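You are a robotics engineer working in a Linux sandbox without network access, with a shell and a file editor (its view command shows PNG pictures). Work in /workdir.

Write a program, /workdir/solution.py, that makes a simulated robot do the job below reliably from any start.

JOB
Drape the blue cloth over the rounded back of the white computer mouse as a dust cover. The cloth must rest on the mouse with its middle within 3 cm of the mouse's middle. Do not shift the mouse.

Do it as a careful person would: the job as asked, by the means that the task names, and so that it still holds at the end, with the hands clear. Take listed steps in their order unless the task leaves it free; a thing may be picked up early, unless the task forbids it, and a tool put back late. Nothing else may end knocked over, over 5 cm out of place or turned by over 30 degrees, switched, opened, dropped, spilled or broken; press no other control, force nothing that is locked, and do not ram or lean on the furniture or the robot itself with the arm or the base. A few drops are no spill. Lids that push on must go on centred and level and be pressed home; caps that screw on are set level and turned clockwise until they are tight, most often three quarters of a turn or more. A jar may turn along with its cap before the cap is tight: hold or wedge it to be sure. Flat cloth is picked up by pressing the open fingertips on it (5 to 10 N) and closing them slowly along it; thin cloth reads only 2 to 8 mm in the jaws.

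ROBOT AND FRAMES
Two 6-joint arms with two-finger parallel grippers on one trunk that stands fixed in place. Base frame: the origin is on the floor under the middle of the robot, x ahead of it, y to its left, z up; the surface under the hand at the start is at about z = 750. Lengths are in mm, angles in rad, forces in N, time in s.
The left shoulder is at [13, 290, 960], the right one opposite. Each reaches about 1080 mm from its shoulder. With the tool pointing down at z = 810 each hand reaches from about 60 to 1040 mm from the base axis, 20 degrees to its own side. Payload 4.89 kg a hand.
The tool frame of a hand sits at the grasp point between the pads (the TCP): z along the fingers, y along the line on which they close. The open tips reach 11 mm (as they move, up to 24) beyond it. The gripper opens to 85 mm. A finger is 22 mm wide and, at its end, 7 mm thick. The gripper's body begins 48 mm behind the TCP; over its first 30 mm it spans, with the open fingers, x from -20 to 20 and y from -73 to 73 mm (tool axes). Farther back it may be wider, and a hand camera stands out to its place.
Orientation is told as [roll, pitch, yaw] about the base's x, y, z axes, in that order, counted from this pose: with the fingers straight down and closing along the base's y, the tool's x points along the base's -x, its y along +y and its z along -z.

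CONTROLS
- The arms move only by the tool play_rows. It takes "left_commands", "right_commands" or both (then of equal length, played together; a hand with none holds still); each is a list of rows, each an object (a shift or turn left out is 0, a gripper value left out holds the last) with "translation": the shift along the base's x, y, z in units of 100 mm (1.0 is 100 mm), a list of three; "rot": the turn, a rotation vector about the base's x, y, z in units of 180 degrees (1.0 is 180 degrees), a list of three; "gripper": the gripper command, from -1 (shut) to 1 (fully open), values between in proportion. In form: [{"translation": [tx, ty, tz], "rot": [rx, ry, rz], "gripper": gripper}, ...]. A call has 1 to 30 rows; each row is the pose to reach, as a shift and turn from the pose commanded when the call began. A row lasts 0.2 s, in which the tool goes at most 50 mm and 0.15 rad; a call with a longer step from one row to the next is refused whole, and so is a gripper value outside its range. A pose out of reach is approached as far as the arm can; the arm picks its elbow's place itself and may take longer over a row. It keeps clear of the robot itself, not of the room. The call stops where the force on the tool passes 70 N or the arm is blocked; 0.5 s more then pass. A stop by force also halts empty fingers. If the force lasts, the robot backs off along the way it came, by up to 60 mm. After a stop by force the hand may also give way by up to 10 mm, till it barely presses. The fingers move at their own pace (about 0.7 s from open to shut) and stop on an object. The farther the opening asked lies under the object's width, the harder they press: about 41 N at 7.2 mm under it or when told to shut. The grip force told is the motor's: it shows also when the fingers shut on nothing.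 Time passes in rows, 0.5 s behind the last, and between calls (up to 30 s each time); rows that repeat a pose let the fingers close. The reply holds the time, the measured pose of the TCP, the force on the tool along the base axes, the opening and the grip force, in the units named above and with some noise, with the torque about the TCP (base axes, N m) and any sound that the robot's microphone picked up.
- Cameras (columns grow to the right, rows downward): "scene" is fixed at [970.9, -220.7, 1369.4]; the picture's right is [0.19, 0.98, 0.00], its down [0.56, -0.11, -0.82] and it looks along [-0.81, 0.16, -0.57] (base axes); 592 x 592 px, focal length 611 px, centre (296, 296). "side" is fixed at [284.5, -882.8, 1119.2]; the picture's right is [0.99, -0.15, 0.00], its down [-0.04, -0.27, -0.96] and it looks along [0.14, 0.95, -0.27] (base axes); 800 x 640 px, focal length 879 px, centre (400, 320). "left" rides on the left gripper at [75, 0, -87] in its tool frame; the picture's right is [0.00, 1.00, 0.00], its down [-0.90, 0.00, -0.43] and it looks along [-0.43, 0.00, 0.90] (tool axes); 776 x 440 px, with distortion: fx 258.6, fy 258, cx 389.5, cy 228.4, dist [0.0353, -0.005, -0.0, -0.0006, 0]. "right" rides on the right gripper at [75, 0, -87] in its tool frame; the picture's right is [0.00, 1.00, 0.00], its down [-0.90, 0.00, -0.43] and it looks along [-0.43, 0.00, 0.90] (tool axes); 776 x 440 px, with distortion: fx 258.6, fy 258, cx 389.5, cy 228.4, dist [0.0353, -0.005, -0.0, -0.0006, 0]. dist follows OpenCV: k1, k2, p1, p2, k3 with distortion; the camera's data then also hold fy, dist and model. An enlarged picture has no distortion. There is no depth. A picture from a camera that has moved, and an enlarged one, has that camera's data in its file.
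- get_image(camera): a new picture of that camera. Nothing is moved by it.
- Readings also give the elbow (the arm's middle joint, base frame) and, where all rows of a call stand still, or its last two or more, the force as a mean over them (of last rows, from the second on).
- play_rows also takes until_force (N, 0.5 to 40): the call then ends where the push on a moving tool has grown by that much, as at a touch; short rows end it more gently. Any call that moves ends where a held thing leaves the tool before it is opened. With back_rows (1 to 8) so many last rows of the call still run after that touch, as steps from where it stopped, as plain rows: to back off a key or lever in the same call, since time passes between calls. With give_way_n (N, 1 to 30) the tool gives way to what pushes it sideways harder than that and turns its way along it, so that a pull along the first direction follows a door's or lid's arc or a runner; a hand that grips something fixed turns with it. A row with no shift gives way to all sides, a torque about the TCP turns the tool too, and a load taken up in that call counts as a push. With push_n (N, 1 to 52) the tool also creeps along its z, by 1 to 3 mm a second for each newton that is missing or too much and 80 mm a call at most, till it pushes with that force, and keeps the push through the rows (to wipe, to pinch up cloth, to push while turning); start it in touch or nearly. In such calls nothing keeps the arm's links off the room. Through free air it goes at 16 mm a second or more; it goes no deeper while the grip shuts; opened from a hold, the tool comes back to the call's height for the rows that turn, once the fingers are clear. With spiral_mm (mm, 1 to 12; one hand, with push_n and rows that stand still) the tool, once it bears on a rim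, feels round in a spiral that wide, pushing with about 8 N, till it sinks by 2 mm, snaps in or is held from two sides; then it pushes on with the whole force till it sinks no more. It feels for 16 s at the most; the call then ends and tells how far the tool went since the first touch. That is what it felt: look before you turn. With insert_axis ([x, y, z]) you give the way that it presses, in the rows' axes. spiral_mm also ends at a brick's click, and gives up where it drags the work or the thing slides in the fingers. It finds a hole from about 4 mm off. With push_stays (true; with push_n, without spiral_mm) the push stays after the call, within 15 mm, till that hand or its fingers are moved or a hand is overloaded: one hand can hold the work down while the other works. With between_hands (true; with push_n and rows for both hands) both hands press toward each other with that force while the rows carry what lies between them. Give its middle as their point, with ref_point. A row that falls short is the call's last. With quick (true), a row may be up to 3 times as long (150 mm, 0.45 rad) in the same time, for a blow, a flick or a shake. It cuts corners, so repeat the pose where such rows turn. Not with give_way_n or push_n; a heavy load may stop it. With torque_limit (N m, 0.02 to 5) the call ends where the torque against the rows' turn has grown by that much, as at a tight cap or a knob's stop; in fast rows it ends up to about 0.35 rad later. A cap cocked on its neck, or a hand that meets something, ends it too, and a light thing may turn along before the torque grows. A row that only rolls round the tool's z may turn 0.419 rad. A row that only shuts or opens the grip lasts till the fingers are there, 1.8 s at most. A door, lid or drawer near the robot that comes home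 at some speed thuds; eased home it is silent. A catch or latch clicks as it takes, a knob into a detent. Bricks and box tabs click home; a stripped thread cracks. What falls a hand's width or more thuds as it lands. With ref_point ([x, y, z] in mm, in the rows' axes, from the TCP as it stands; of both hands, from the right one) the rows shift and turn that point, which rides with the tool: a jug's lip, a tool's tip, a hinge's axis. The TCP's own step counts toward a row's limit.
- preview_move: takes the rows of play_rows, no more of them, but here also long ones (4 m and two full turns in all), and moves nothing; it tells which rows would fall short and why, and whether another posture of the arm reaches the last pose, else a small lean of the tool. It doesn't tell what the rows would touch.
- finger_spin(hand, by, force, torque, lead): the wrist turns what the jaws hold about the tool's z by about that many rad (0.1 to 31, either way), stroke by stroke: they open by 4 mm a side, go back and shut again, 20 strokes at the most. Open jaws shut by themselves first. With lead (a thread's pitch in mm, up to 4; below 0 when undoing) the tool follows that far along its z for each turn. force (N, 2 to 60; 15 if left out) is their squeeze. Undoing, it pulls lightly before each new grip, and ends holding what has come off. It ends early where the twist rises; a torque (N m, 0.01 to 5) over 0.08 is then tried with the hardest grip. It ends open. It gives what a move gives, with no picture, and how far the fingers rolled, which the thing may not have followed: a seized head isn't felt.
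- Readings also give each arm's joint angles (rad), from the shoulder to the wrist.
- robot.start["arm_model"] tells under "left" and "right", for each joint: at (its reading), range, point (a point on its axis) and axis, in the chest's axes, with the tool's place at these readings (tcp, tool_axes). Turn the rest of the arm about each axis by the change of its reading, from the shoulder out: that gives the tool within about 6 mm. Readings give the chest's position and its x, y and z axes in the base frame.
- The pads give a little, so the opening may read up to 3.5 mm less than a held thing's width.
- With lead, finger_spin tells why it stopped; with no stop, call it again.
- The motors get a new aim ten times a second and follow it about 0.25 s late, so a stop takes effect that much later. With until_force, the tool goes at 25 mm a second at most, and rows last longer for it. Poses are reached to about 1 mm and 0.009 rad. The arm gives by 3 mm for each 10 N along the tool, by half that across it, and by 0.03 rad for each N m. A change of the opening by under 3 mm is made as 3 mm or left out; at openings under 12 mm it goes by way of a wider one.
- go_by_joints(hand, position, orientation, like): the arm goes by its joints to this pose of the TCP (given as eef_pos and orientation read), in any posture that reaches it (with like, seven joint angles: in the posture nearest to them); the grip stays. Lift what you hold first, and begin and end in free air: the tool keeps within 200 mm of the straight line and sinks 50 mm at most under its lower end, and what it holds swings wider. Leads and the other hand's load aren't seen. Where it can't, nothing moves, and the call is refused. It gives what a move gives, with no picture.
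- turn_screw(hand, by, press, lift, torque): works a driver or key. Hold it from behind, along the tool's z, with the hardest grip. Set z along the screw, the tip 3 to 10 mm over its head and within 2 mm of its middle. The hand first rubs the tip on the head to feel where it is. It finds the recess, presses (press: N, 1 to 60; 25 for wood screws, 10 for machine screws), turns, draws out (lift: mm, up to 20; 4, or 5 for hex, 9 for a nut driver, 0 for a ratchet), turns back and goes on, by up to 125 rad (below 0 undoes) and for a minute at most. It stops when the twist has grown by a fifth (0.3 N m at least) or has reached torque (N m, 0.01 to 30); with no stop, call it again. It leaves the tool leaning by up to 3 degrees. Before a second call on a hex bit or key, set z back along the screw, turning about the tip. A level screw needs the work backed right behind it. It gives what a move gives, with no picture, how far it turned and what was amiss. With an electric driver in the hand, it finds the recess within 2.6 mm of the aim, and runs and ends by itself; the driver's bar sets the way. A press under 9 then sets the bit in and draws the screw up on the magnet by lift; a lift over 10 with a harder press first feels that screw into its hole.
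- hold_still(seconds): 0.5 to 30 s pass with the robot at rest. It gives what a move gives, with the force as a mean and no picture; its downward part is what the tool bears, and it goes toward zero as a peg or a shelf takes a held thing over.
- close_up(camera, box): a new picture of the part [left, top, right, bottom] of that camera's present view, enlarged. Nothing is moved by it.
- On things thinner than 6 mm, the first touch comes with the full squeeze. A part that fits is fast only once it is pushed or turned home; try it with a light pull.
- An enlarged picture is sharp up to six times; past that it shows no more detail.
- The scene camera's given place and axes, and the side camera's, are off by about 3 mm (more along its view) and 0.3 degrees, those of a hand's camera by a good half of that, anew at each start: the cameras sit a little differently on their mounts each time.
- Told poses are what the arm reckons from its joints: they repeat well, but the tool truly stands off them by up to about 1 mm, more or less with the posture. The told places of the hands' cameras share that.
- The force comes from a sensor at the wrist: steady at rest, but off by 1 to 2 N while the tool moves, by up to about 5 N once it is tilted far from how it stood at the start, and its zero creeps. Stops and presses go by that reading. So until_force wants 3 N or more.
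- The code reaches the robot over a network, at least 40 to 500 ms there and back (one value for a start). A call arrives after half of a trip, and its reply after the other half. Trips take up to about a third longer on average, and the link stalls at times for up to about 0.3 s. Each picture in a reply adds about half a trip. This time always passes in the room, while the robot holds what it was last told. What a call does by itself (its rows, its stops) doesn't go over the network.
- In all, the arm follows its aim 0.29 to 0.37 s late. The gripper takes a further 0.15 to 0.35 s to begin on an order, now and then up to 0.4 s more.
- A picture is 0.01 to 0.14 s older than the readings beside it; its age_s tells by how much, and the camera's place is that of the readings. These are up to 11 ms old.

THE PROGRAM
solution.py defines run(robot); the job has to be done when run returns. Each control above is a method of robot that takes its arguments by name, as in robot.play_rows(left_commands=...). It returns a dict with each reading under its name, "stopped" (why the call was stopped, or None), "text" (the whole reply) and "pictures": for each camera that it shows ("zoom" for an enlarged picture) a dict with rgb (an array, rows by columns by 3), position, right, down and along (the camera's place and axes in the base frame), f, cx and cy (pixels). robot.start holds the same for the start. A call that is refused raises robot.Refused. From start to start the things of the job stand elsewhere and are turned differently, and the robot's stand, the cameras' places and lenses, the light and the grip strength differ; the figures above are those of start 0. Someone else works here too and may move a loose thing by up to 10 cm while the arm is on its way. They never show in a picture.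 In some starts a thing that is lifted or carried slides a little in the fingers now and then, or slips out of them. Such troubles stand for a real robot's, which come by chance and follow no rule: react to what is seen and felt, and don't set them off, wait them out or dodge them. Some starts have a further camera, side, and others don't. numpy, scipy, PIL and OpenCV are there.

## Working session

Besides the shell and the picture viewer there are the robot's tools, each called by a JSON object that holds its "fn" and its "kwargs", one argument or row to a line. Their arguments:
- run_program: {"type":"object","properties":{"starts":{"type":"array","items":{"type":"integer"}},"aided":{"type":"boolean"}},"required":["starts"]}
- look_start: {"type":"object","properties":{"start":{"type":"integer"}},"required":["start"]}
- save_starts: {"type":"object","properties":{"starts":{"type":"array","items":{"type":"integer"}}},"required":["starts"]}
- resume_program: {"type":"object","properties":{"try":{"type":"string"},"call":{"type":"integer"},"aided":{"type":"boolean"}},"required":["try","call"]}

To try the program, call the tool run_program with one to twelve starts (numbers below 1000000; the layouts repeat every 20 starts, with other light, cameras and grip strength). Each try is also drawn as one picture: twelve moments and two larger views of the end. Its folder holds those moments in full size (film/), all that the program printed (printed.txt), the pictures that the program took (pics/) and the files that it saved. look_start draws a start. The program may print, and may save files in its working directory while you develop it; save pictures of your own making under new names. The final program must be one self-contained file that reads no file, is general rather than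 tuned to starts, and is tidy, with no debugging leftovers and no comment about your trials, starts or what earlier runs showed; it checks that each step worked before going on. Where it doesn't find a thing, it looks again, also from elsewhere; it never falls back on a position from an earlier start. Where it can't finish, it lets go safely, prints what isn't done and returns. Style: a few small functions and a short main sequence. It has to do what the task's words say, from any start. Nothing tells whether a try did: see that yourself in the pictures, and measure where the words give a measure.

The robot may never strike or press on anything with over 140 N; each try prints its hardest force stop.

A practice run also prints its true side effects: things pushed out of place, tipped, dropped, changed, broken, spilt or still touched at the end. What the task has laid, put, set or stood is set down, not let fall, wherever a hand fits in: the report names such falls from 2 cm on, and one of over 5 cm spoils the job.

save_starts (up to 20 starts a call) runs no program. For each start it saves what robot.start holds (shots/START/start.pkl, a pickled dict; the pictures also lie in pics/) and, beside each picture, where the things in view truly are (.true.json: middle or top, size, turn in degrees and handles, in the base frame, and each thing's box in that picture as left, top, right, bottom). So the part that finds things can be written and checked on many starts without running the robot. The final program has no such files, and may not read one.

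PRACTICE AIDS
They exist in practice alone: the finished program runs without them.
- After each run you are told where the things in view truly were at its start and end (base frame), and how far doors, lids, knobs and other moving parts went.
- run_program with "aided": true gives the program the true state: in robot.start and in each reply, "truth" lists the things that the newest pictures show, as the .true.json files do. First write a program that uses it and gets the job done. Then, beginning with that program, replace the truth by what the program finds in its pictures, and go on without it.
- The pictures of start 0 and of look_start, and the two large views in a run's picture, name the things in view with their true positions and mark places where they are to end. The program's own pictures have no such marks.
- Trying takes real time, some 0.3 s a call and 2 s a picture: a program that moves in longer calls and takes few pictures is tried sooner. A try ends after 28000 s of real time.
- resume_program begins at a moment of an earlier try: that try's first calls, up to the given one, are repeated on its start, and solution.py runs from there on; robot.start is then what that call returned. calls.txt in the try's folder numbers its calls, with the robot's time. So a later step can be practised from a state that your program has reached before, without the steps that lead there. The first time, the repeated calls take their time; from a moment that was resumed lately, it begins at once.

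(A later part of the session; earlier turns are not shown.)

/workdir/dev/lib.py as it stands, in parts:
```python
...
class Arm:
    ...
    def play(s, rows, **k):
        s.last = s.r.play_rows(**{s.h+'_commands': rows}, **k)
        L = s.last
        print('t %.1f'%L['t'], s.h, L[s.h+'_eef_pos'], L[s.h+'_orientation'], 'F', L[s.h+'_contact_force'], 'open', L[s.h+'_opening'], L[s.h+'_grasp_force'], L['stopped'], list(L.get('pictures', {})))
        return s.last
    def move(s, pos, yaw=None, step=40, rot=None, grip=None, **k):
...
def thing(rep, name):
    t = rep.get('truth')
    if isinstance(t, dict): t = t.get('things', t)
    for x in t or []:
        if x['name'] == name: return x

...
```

{"fn": "run_program", "kwargs": {
  "starts": [0],
  "aided": true
}}

```text
start 0: the program ran to its end; ended at 44 s after 26 calls; force stops 0; side effects: none; picture: runs/002_start0/film.png
truly, at the start (base frame, mm): microfibre cloth middle [404.0, -212.0, 753.0], its own corners [[316.0, -150.0, 757.0], [342.0, -295.0, 753.0], [487.0, -272.0, 756.0], [461.0, -127.0, 753.0]], 100% lying open; computer mouse middle [350.0, 40.0, 762.0], turned -90.0 degrees; fisheye lens middle [651.0, -42.0, 835.0], turned -90.0 degrees; focus ring middle [651.0, -42.0, 824.0], turned to 60.0 degrees (shut 0.0, open 120.0); camera antenna middle [638.0, -50.0, 817.0], turned to 1.3 degrees (shut 0.0, open 90.0); right arrow key middle [614.0, 176.0, 759.0], slid to -0.0 (shut 0.0, open 2.0); down arrow key middle [602.0, 191.0, 759.0], slid to -0.0 (shut 0.0, open 2.0); up arrow key middle [610.0, 195.0, 759.0], slid to -0.0 (shut 0.0, open 2.0); left arrow key middle [598.0, 210.0, 759.0], slid to -0.0 (shut 0.0, open 2.0); right shift key middle [626.0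, 195.0, 759.0], slid to -0.0 (shut 0.0, open 2.0); door camera middle [651.0, -42.0, 792.0], turned -152.0 degrees; right control key middle [590.0, 227.0, 759.0], slid to -0.0 (shut 0.0, open 2.0); enter key middle [645.0, 198.0, 759.0], slid to -0.0 (shut 0.0, open 2.0); slash key middle [613.0, 223.0, 759.0], slid to -0.0 (shut 0.0, open 2.0); quote key middle [634.0, 222.0, 759.0], slid to -0.0 (shut 0.0, open 2.0); full-stop key middle [605.0, 240.0, 759.0], slid to -0.0 (shut 0.0, open 2.0)
truly, at the end (base frame, mm): microfibre cloth middle [351.0, 50.0, 768.0], its own corners [[273.0, 97.0, 755.0], [288.0, 46.0, 753.0], [420.0, 41.0, 753.0], [415.0, 104.0, 753.0]], 61% lying open; computer mouse middle [350.0, 40.0, 762.0], turned -90.0 degrees; scroll wheel middle [350.0, 4.0, 764.0], turned to -0.0 degrees (shut 0.0, open 360.0); left mouse button middle [362.0, 10.0, 763.0], turned to -0.0 degrees (shut 0.0, open 2.0); right mouse button middle [338.0, 10.0, 763.0], turned to -0.0 degrees (shut 0.0, open 2.0); function key middle [512.0, 391.0, 759.0], slid to -0.0 (shut 0.0, open 2.0); menu key middle [520.0, 374.0, 759.0], slid to -0.0 (shut 0.0, open 2.0); left control key middle [504.0, 408.0, 759.0], slid to -0.0 (shut 0.0, open 2.0); left shift key middle [526.0, 405.0, 759.0], slid to -0.0 (shut 0.0, open 2.0); left alt key middle [529.0, 354.0, 759.0], slid to -0.0 (shut 0.0, open 2.0); letter z key middle [539.0, 377.0, 759.0], slid to -0.0 (shut 0.0, open 2.0); letter x key middle [547.0, 360.0, 759.0], slid to -0.0 (shut 0.0, open 2.0); letter a key middle [552.0, 394.0, 759.0], slid to -0.0 (shut 0.0, open 2.0); caps lock key middle [541.0, 418.0, 759.0], slid to -0.0 (shut 0.0, open 2.0); letter s key middle [561.0, 377.0, 759.0], slid to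 -0.0 (shut 0.0, open 2.0); letter c key middle [556.0, 343.0, 759.0], slid to -0.0 (shut 0.0, open 2.0)
truly, parts that move: focus ring turns from 0 (shut) to 120 (open) degrees: 60 at the start, 60 to 60 on the way, 60 at the end; camera antenna turns from 0 (shut) to 90 (open) degrees: 1.3 at the start, 1.3 to 1.3 on the way, 1.3 at the end; right arrow key slides from 0 (shut) to 2 (open) mm: -0 at the start, -0 to -0 on the way, -0 at the end; down arrow key slides from 0 (shut) to 2 (open) mm: -0 at the start, -0 to -0 on the way, -0 at the end; up arrow key slides from 0 (shut) to 2 (open) mm: -0 at the start, -0 to -0 on the way, -0 at the end; left arrow key slides from 0 (shut) to 2 (open) mm: -0 at the start, -0 to -0 on the way, -0 at the end; right shift key slides from 0 (shut) to 2 (open) mm: -0 at the start, -0 to -0 on the way, -0 at the end; right control key slides from 0 (shut) to 2 (open) mm: -0 at the start, -0 to -0 on the way, -0 at the end
0, 'foot_top_z': [750.0, 774.0]}
t 28.0 right [349.5, 40.5, 889.8] [0.002, 0.002, 0.005] F [-0.2, -0.4, 0.1] open 8.1 29.3 None []
over {'name': 'microfibre cloth', 'centre': [350.0, 40.0, 857.0], 'corners': [[404.0, -5.0, 836.0], [399.0, 84.0, 845.0], [305.0, 92.0, 834.0], [304.0, -6.0, 831.0]], 'top_z': 882.0, 'own_corners': [[305.0, 92.0, 834.0], [306.0, -8.0, 823.0], [404.0, -5.0, 836.0], [391.0, 91.0, 830.0]], 'lies_open': 0.42}
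t 30.7 right [350.5, 39.8, 839.4] [0.003, 0.003, 0.005] F [0.2, 0.1, 0.5] open 8.1 28.9 None []
low1 {'name': 'microfibre cloth', 'centre': [351.0, 40.0, 807.0], 'corners': [[405.0, -5.0, 786.0], [400.0, 83.0, 795.0], [306.0, 91.0, 784.0], [305.0, -7.0, 781.0]], 'top_z': 832.0, 'own_corners': [[306.0, 91.0, 784.0], [307.0, -9.0, 773.0], [405.0, -5.0, 786.0], [392.0, 90.0, 780.0]], 'lies_open': 0.42}
t 33.5 right [349.7, 40.0, 812.8] [0.003, 0.002, 0.005] F [0.1, 0.3, 0.8] open 8.1 29.4 None []
low2 {'name': 'microfibre cloth', 'centre': [350.0, 44.0, 783.0], 'corners': [[419.0, 21.0, 780.0], [383.0, 85.0, 773.0], [290.0, 71.0, 782.0], [297.0, 2.0, 771.0]], 'top_z': 806.0, 'own_corners': [[307.0, 93.0, 759.0], [295.0, 19.0, 753.0], [415.0, 29.0, 754.0], [359.0, 95.0, 766.0]], 'lies_open': 0.4}
t 39.3 right [349.6, 40.0, 812.5] [0.003, 0.002, 0.007] F [-0.4, 0.2, 0.7] open 85.1 0.0 None []
open {'name': 'microfibre cloth', 'centre': [351.0, 50.0, 768.0], 'corners': [[418.0, 5.0, 765.0], [415.0, 104.0, 753.0], [273.0, 97.0, 755.0], [289.0, 9.0, 763.0]], 'top_z': 797.0, 'own_corners': [[273.0, 97.0, 755.0], [288.0, 46.0, 753.0], [420.0, 41.0, 753.0], [415.0, 104.0, 753.0]], 'lies_open': 0.61}
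t 42.2 right [350.0, 39.6, 949.7] [0.003, 0.002, 0.007] F [-0.7, -0.2, -0.1] open 85.1 0.1 None []
end {'name': 'microfibre cloth', 'centre': [351.0, 50.0, 768.0], 'corners': [[418.0, 5.0, 765.0], [415.0, 104.0, 753.0], [273.0, 97.0, 755.0], [289.0, 9.0, 763.0]], 'top_z': 797.0, 'own_corners': [[273.0, 97.0, 755.0], [288.0, 46.0, 753.0], [420.0, 41.0, 753.0], [415.0, 104.0, 753.0]], 'lies_open': 0.61}
end {'name': 'microfibre cloth', 'centre': [351.0, 50.0, 768.0], 'corners': [[418.0, 5.0, 765.0], [415.0, 104.0, 753.0], [273.0, 97.0, 755.0], [289.0, 9.0, 763.0]], 'top_z': 797.0, 'own_corners': [[273.0, 97.0, 755.0], [288.0, 46.0, 753.0], [420.0, 41.0, 753.0], [415.0, 104.0, 753.0]], 'lies_open': 0.61} {'name': 'computer mouse', 'centre': [350.0, 40.0, 762.0], 'size': [113.0, 60.0, 24.0], 'yaw': -90.0, 'tilt': 0, 'foot_top_z': [750.0, 774.0]}
```

```bash
cd /workdir; ls runs/002_start0 runs/002_start0/pics; cut -c1-420 runs/002_start0/printed.txt | head -90; cat > dev/sheet.py <<'E'
import sys, glob, cv2, numpy as np
# usage: sheet.py out cols size files...
out, cols, size = sys.argv[1], int(sys.argv[2]), int(sys.argv[3])
ims=[]
for f in sys.argv[4:]:
    im=cv2.imread(f); k=size/max(im.shape[:2]); im=cv2.resize(im,None,fx=k,fy=k,interpolation=cv2.INTER_AREA)
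    b=np.zeros((size,size,3),np.uint8); b[:im.shape[0],:im.shape[1]]=im[:size,:size]
    cv2.putText(b,f.split('/')[1][4:]+' '+f.split('/')[-1][:-4],(4,16),0,.5,(0,255,255),1); ims.append(b)
while len(ims)%cols: ims.append(ims[0]*0)
cv2.imwrite(out,np.vstack([np.hstack(ims[j:j+cols]) for j in range(0,len(ims),cols)]))
E
python3 dev/sheet.py dev/s.png 4 450 runs/002_start0/pics/*zoom*.png runs/002_start0/pics/*right.png
```

```text
runs/002_start0:
calls.txt
film
film.png
pics
printed.txt
solution.py

runs/002_start0/pics:
000_left.json
000_left.png
000_right.json
000_right.png
000_scene.json
000_scene.png
000_side.json
000_side.png
003_right.json
003_right.png
007_zoom.json
007_zoom.png
011_zoom.json
011_zoom.png
013_zoom.json
013_zoom.png
015_zoom.json
015_zoom.png
017_scene.json
017_scene.png
018_right.json
018_right.png
020_zoom.json
020_zoom.png
023_zoom.json
023_zoom.png
025_zoom.json
025_zoom.png
028_zoom.json
028_zoom.png
030_zoom.json
030_zoom.png
031_scene.json
031_scene.png
032_right.json
032_right.png
t 2.5 left [499.9, 380.8, 1000.4] [-0.003, -0.002, 0.0] F [0.4, -0.3, -0.1] open 85.1 0.1 None []
t 4.7 right [404.0, -211.8, 950.0] [-0.002, -0.002, 0.176] F [-0.6, 0.4, 0.5] open 85.1 0.0 None []
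above {'name': 'microfibre cloth', 'centre': [404.0, -212.0, 753.0], 'corners': [[487.0, -272.0, 756.0], [461.0, -127.0, 753.0], [316.0, -150.0, 757.0], [342.0, -295.0, 753.0]], 'top_z': 757.0, 'own_corners': [[316.0, -150.0, 757.0], [342.0, -295.0, 753.0], [487.0, -272.0, 756.0], [461.0, -127.0, 753.0]], 'lies_open': 1.0} {'name': 'computer mouse', 'centre': [350.0, 40.0, 762.0], 'size': [113.0, 60.0, 24.0], 'yaw': 
t 7.2 right [404.3, -212.4, 779.8] [0.0, -0.002, 0.178] F [-0.2, 0.2, 0.5] open 85.1 0.1 None []
t 9.9 right [404.0, -212.2, 764.0] [0.0, -0.002, 0.178] F [-0.7, -0.5, 1.9] open 85.1 0.6 stopped in row 8 (right hand): the force on the tool changed by as much as was asked; the commanded pose now lies on the row's line, as far along as the tool got []
t: 9.9
left_eef_pos: [500.0, 380.4, 1000.3]
left_orientation: [0.0, 0.0, 0.0]
left_contact_force: [0.3, 0.0, 0.0]
left_moment: [0.01, 0.03, 0.01]
left_opening: 85.1
left_grasp_force: 0.0
left_joint angles: [-0.218, -0.106, 0.0, 2.044, 1.937, 1.571, -0.22]
left_elbow: [18.0, 403.0, 1383.0]
right_eef_pos: [404.0, -212.2, 764.0]
right_orientation: [0.0, -0.002, 0.178]
right_contact_force: [-0.7, -0.5, 1.9]
right_moment: [0.04, -0.04, 0.03]
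right_opening: 85.1
right_grasp_force: 0.6
right_joint angles: [0.202, 0.297, 0.0, 2.442, 2.742, 1.571, 0.026]
right_elbow: [181.0, -387.9, 1366.2]
right joints allow a turn about the tool's z of: [2.967, -2.967]
chest position: [-0.1, -0.1, 959.9]
chest axes: [[1.0, 0.0, 0.0001], [0.0, 1.0, 0.0], [-0.0001, 0.0, 1.0]]
stopped in row 8 (right hand): the force on the tool changed by as much as was asked; the commanded pose now lies on the row's line, as far along as the tool got
touch {'name': 'microfibre cloth', 'centre': [404.0, -212.0, 753.0], 'corners': [[487.0, -272.0, 756.0], [461.0, -127.0, 753.0], [316.0, -150.0, 757.0], [342.0, -295.0, 753.0]], 'top_z': 757.0, 'own_corners': [[316.0, -150.0, 757.0], [342.0, -295.0, 753.0], [487.0, -272.0, 756.0], [461.0, -127.0, 753.0]], 'lies_open': 1.0}
t 17.8 right [404.1, -211.7, 776.7] [0.0, -0.003, 0.169] F [1.3, 0.0, 6.2] open 8.5 30.9 None []
t: 17.8
left_eef_pos: [500.0, 380.4, 1000.3]
left_orientation: [0.0, 0.0, 0.0]
left_contact_force: [0.1, 0.1, 0.3]
left_mean force: [0.13, 0.0, 0.04]
left_moment: [-0.02, 0.03, 0.01]
left_opening: 85.1
left_grasp_force: 0.1
left_joint angles: [-0.218, -0.106, 0.0, 2.044, 1.937, 1.571, -0.22]
left_elbow: [16.9, 402.9, 1383.0]
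right_eef_pos: [404.1, -211.7, 776.7]
right_orientation: [0.0, -0.003, 0.169]
right_contact_force: [1.3, 0.0, 6.2]
right_mean force: [-0.04, -0.06, 9.67]
right_moment: [-0.09, -0.08, -0.03]
right_opening: 8.5
right_grasp_force: 30.9
right_joint angles: [0.204, 0.255, 0.0, 2.435, 2.695, 1.571, 0.035]
right_elbow: [164.1, -390.9, 1371.0]
right joints allow a turn about the tool's z of: [2.967, -2.967]
chest position: [-0.0, -0.1, 959.9]
chest axes: [[1.0, 0.0, 0.0001], [0.0, 1.0, 0.0], [-0.0001, 0.0, 1.0]]
pinched {'name': 'microfibre cloth', 'centre': [405.0, -212.0, 758.0], 'corners': [[466.0, -261.0, 754.0], [447.0, -145.0, 753.0], [356.0, -152.0, 760.0], [365.0, -283.0, 753.0]], 'top_z': 778.0, 'own_corners': [[356.0, -152.0, 760.0], [365.0, -283.0, 753.0], [466.0, -261.0, 754.0], [447.0, -145.0, 753.0]], 'lies_open': 0.61}
t 20.1 right [403.8, -211.9, 807.6] [0.002, 0.003, 0.169] F [-0.3, 0.1, 0.0] open 8.1 29.6 None []
lift1 {'name': 'microfibre cloth', 'centre': [404.0, -211.0, 778.0], 'corners': [[469.0, -246.0, 757.0], [433.0, -147.0, 760.0], [340.0, -185.0, 779.0], [363.0, -274.0, 753.0]], 'top_z': 800.0, 'own_corners': [[354.0, -163.0, 755.0], [363.0, -274.0, 753.0], [469.0, -246.0, 757.0], [433.0, -147.0, 760.0]], 'lies_open': 0.52}
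t 22.7 right [404.2, -212.5, 890.5] [0.002, 0.002, 0.169] F [-0.4, -0.3, -0.6] open 8.1 29.5 None []
lift2 {'name': 'microfibre cloth', 'centre': [405.0, -212.0, 858.0], 'corners': [[465.0, -247.0, 835.0], [445.0, -161.0, 846.0], [354.0, -168.0, 832.0], [366.0, -267.0, 824.0]], 'top_z': 883.0, 'own_corners': [[354.0, -168.0, 832.0], [366.0, -267.0, 824.0], [465.0, -247.0, 835.0], [436.0, -155.0, 831.0]], 'lies_open': 0.42}
lifted {'name': 'microfibre cloth', 'centre': [405.0, -212.0, 857.0], 'corners': [[465.0, -247.0, 835.0], [445.0, -161.0, 846.0], [354.0, -168.0, 832.0], [366.0, -267.0, 824.0]], 'top_z': 883.0, 'own_corners': [[354.0, -168.0, 832.0], [366.0, -267.0, 824.0], [465.0, -247.0, 835.0], [436.0, -155.0, 831.0]], 'lies_open': 0.41} {'name': 'computer mouse', 'centre': [350.0, 40.0, 762.0], 'size': [113.0, 60.0, 24.0], 'yaw'
t 28.0 right [349.5, 40.5, 889.8] [0.002, 0.002, 0.005] F [-0.2, -0.4, 0.1] open 8.1 29.3 None []
over {'name': 'microfibre cloth', 'centre': [350.0, 40.0, 857.0], 'corners': [[404.0, -5.0, 836.0], [399.0, 84.0, 845.0], [305.0, 92.0, 834.0], [304.0, -6.0, 831.0]], 'top_z': 882.0, 'own_corners': [[305.0, 92.0, 834.0], [306.0, -8.0, 823.0], [404.0, -5.0, 836.0], [391.0, 91.0, 830.0]], 'lies_open': 0.42}
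t 30.7 right [350.5, 39.8, 839.4] [0.003, 0.003, 0.005] F [0.2, 0.1, 0.5] open 8.1 28.9 None []
low1 {'name': 'microfibre cloth', 'centre': [351.0, 40.0, 807.0], 'corners': [[405.0, -5.0, 786.0], [400.0, 83.0, 795.0], [306.0, 91.0, 784.0], [305.0, -7.0, 781.0]], 'top_z': 832.0, 'own_corners': [[306.0, 91.0, 784.0], [307.0, -9.0, 773.0], [405.0, -5.0, 786.0], [392.0, 90.0, 780.0]], 'lies_open': 0.42}
t 33.5 right [349.7, 40.0, 812.8] [0.003, 0.002, 0.005] F [0.1, 0.3, 0.8] open 8.1 29.4 None []
low2 {'name': 'microfibre cloth', 'centre': [350.0, 44.0, 783.0], 'corners': [[419.0, 21.0, 780.0], [383.0, 85.0, 773.0], [290.0, 71.0, 782.0], [297.0, 2.0, 771.0]], 'top_z': 806.0, 'own_corners': [[307.0, 93.0, 759.0], [295.0, 19.0, 753.0], [415.0, 29.0, 754.0], [359.0, 95.0, 766.0]], 'lies_open': 0.4}
t 39.3 right [349.6, 40.0, 812.5] [0.003, 0.002, 0.007] F [-0.4, 0.2, 0.7] open 85.1 0.0 None []
open {'name': 'microfibre cloth', 'centre': [351.0, 50.0, 768.0], 'corners': [[418.0, 5.0, 765.0], [415.0, 104.0, 753.0], [273.0, 97.0, 755.0], [289.0, 9.0, 763.0]], 'top_z': 797.0, 'own_corners': [[273.0, 97.0, 755.0], [288.0, 46.0, 753.0], [420.0, 41.0, 753.0], [415.0, 104.0, 753.0]], 'lies_open': 0.61}
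t 42.2 right [350.0, 39.6, 949.7] [0.003, 0.002, 0.007] F [-0.7, -0.2, -0.1] open 85.1 0.1 None []
end {'name': 'microfibre cloth', 'centre': [351.0, 50.0, 768.0], 'corners': [[418.0, 5.0, 765.0], [415.0, 104.0, 753.0], [273.0, 97.0, 755.0], [289.0, 9.0, 763.0]], 'top_z': 797.0, 'own_corners': [[273.0, 97.0, 755.0], [288.0, 46.0, 753.0], [420.0, 41.0, 753.0], [415.0, 104.0, 753.0]], 'lies_open': 0.61}
end {'name': 'microfibre cloth', 'centre': [351.0, 50.0, 768.0], 'corners': [[418.0, 5.0, 765.0], [415.0, 104.0, 753.0], [273.0, 97.0, 755.0], [289.0, 9.0, 763.0]], 'top_z': 797.0, 'own_corners': [[273.0, 97.0, 755.0], [288.0, 46.0, 753.0], [420.0, 41.0, 753.0], [415.0, 104.0, 753.0]], 'lies_open': 0.61} {'name': 'computer mouse', 'centre': [350.0, 40.0, 762.0], 'size': [113.0, 60.0, 24.0], 'yaw': -90.0, 'tilt': 0, '
```

View /workdir/dev/s.png

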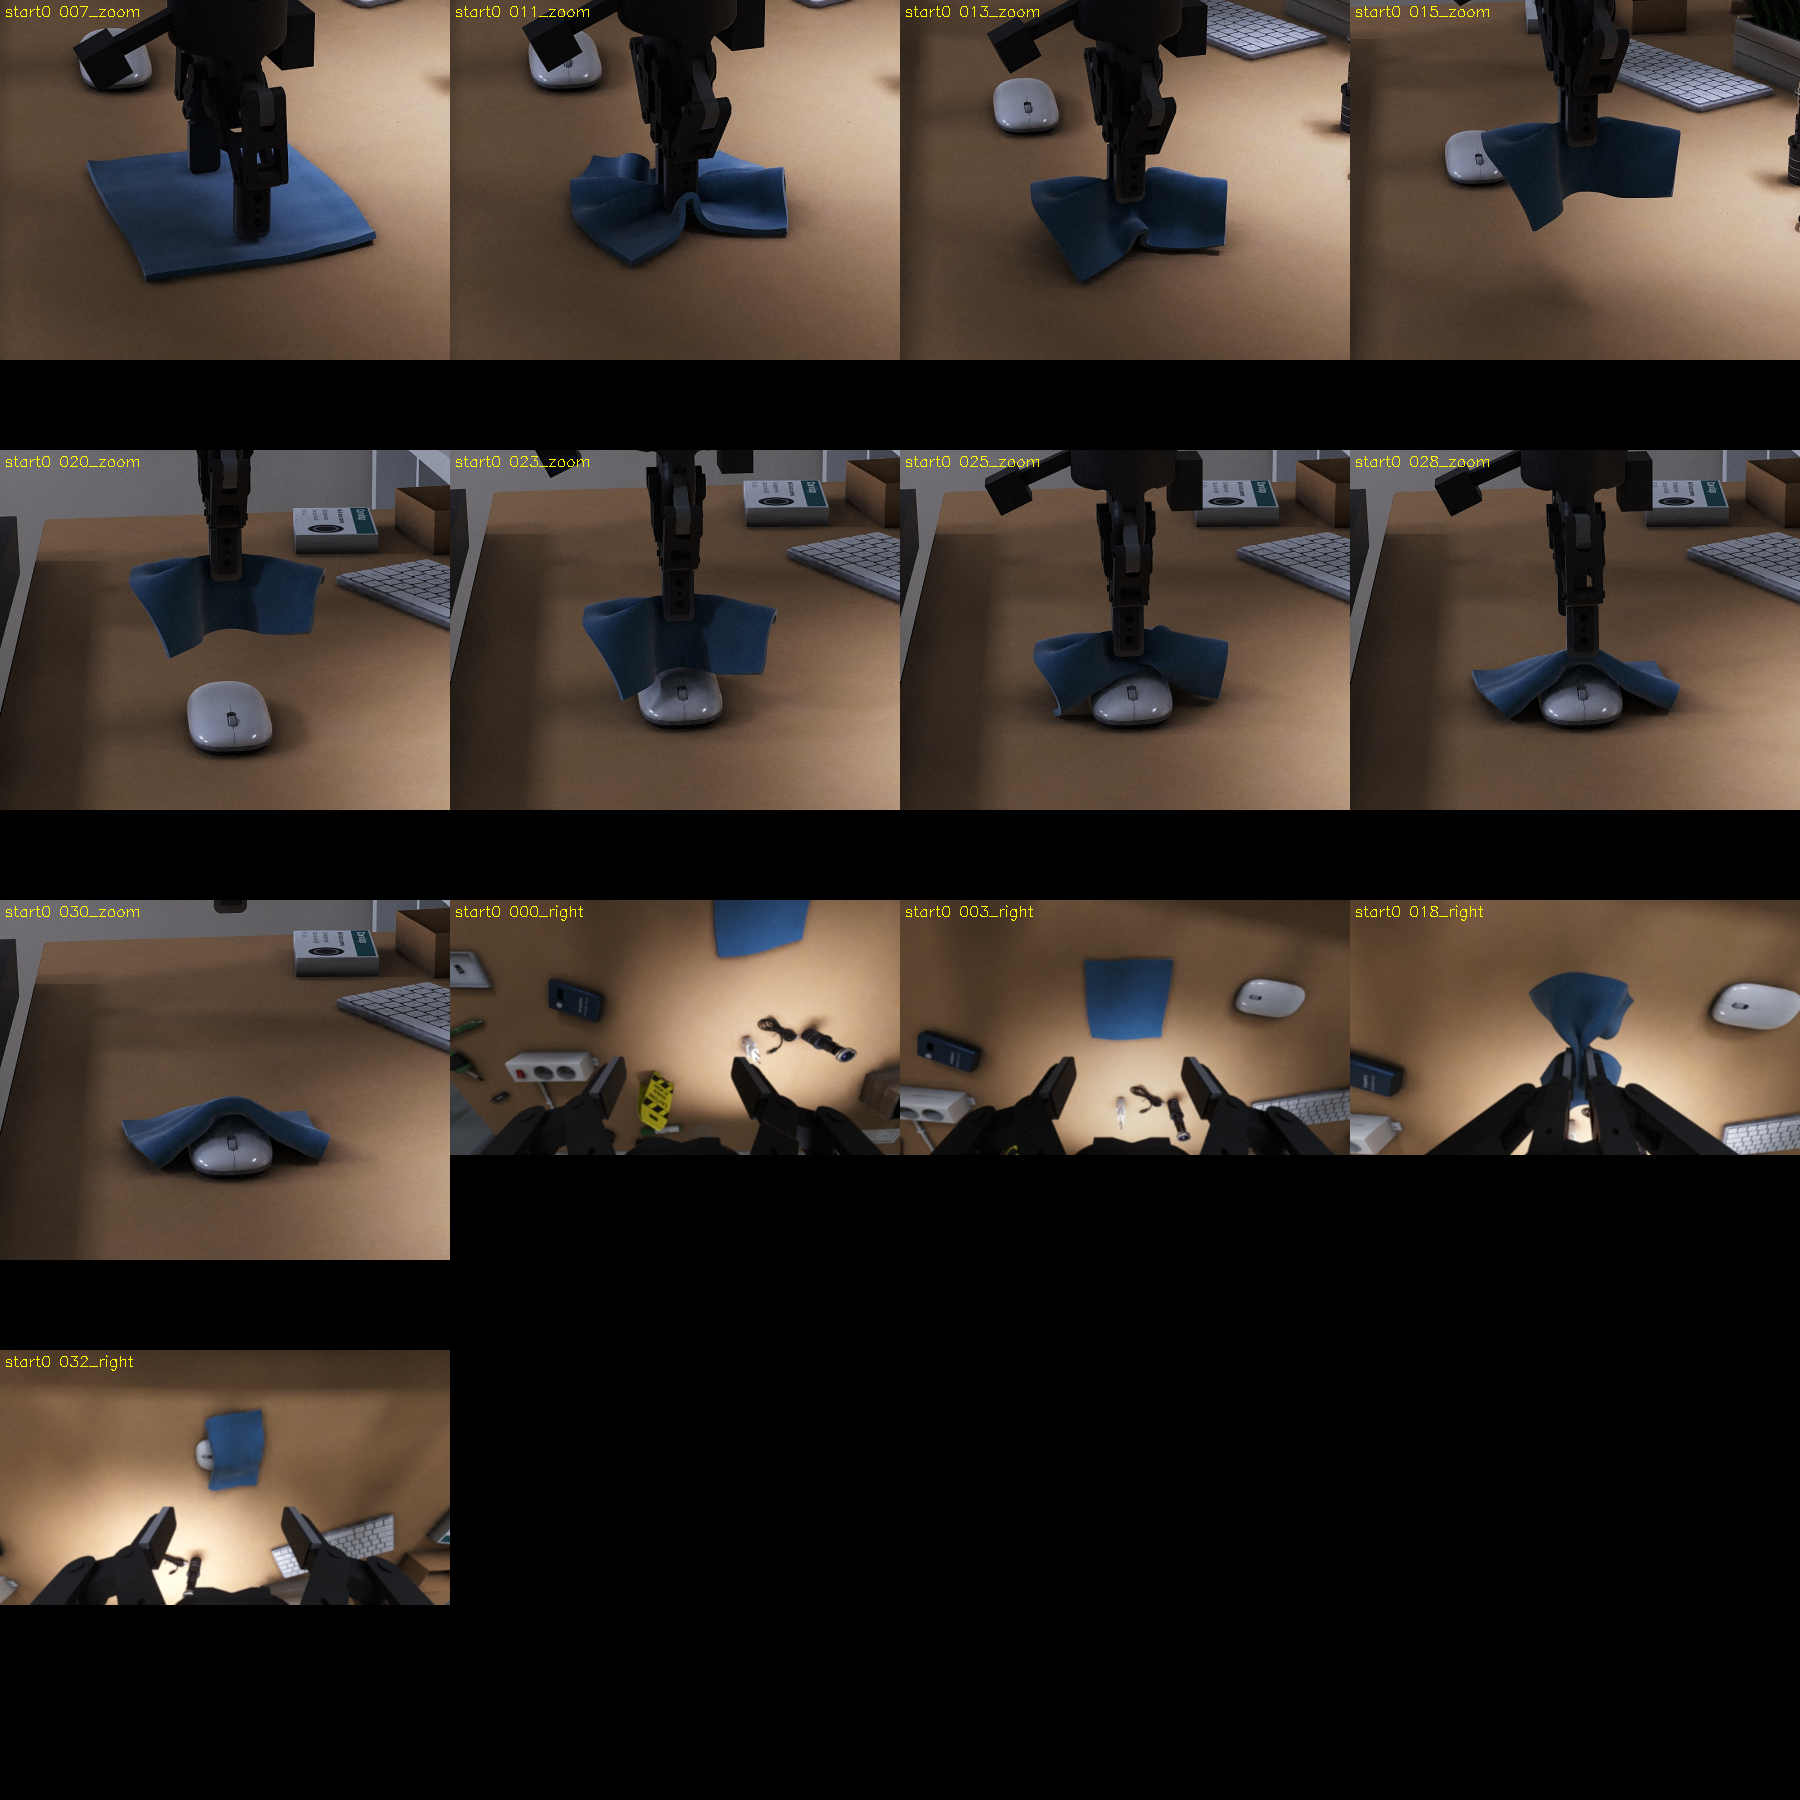

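View /workdir/runs/002_start0/film.png

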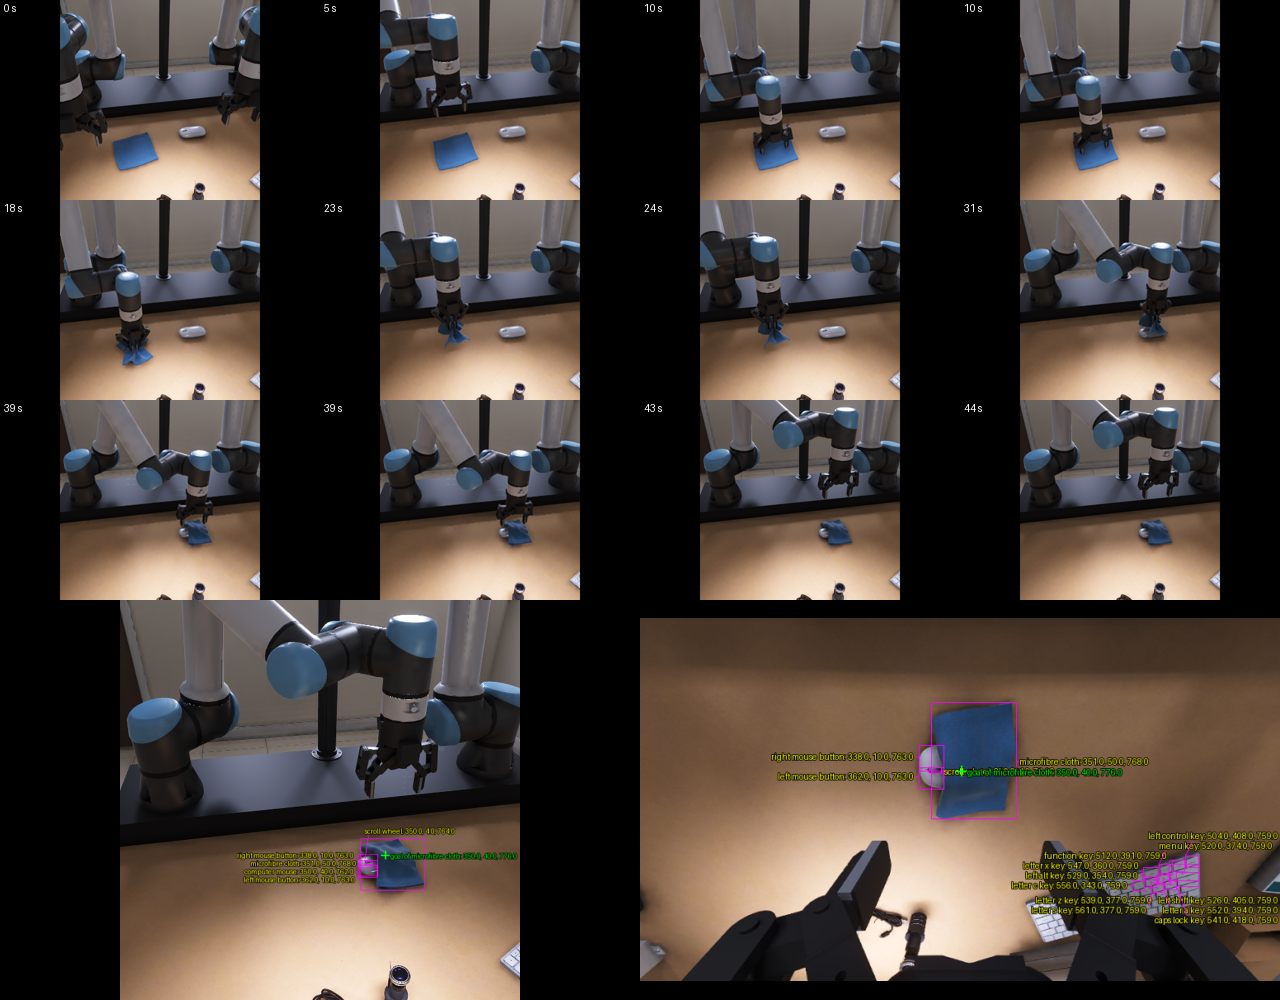

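```bash
cd /workdir; python3 - <<'E' > dev/ids.py
import pickle
print('IDS =', {tuple(pickle.load(open(f'shots/{i}/start.pkl','rb'))['left_eef_pos']): i for i in range(20)})
E
cat >> dev/lib.py <<'E'

def brief(r):
    c = thing(r, 'microfibre cloth'); m = thing(r, 'computer mouse')
    return (c and (c['centre'], c['own_corners'], c['top_z'], c['lies_open']), m and (m['centre'], m['yaw']))
def zoom(robot, cam, p, half, tag=''):
    P = robot.start['pictures'][cam]
    d = np.array(p) - P['position']; z = d @ P['along']
    u = P['cx'] + P['f']*(d @ P['right'])/z; v = P['cy'] + P['f']*(d @ P['down'])/z; h = half*P['f']/z
    H, W = P['rgb'].shape[:2]
    r = robot.close_up(camera=cam, box=[int(max(0,u-h)), int(max(0,v-h*.8)), int(min(W,u+h)), int(min(H,v+h*.8))])
    print('##', tag, brief(r))
    return r
E
cat > dev/e2.py <<'E'
def run(robot):
    sid = IDS[tuple(robot.start['left_eef_pos'])]
    width, zrel = {0:(85,812), 1:(55,812), 2:(35,808), 4:(55, 803)}[sid]
    R, L = Arm(robot, 'right'), Arm(robot, 'left')
    c = thing(robot.start, 'microfibre cloth'); m = thing(robot.start, 'computer mouse')
    C = np.array(c['centre']); M = np.array(m['centre'])
    L.move([500, 380, 1000])
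    yaw = np.radians(100)
    g0 = width/42.5-1
    R.move([C[0], C[1], 950], yaw, grip=g0)
    R.move([C[0], C[1], 790], yaw)
    r = R.move([C[0], C[1], 750], step=3, until_force=5)
    r = R.play([dict(gripper=g) for g in np.linspace(g0, -1, int(width/5.5))[1:]] + [dict(gripper=-1)]*3, push_n=7)
    zoom(robot, 'side', C, 130, 'pinched')
    R.move([C[0], C[1], 890], step=15)
    R.move([M[0], M[1], 890], np.pi/2, step=25)
    zoom(robot, 'side', M+[0,0,60], 130, 'over')
    R.move([M[0], M[1], zrel], step=5, until_force=4)
    zoom(robot, 'side', M+[0,0,40], 130, 'low2')
    R.play([dict(gripper=g) for g in np.linspace(-1, 0.2, 8)[1:]])
    R.move([M[0], M[1], 950], step=20)
    zoom(robot, 'side', M+[0,0,40], 130, 'end')
    zoom(robot, 'scene', M+[0,0,0], 130, 'end')
E
cat dev/ids.py dev/lib.py dev/e2.py > solution.py
```

```text
(no output)
```

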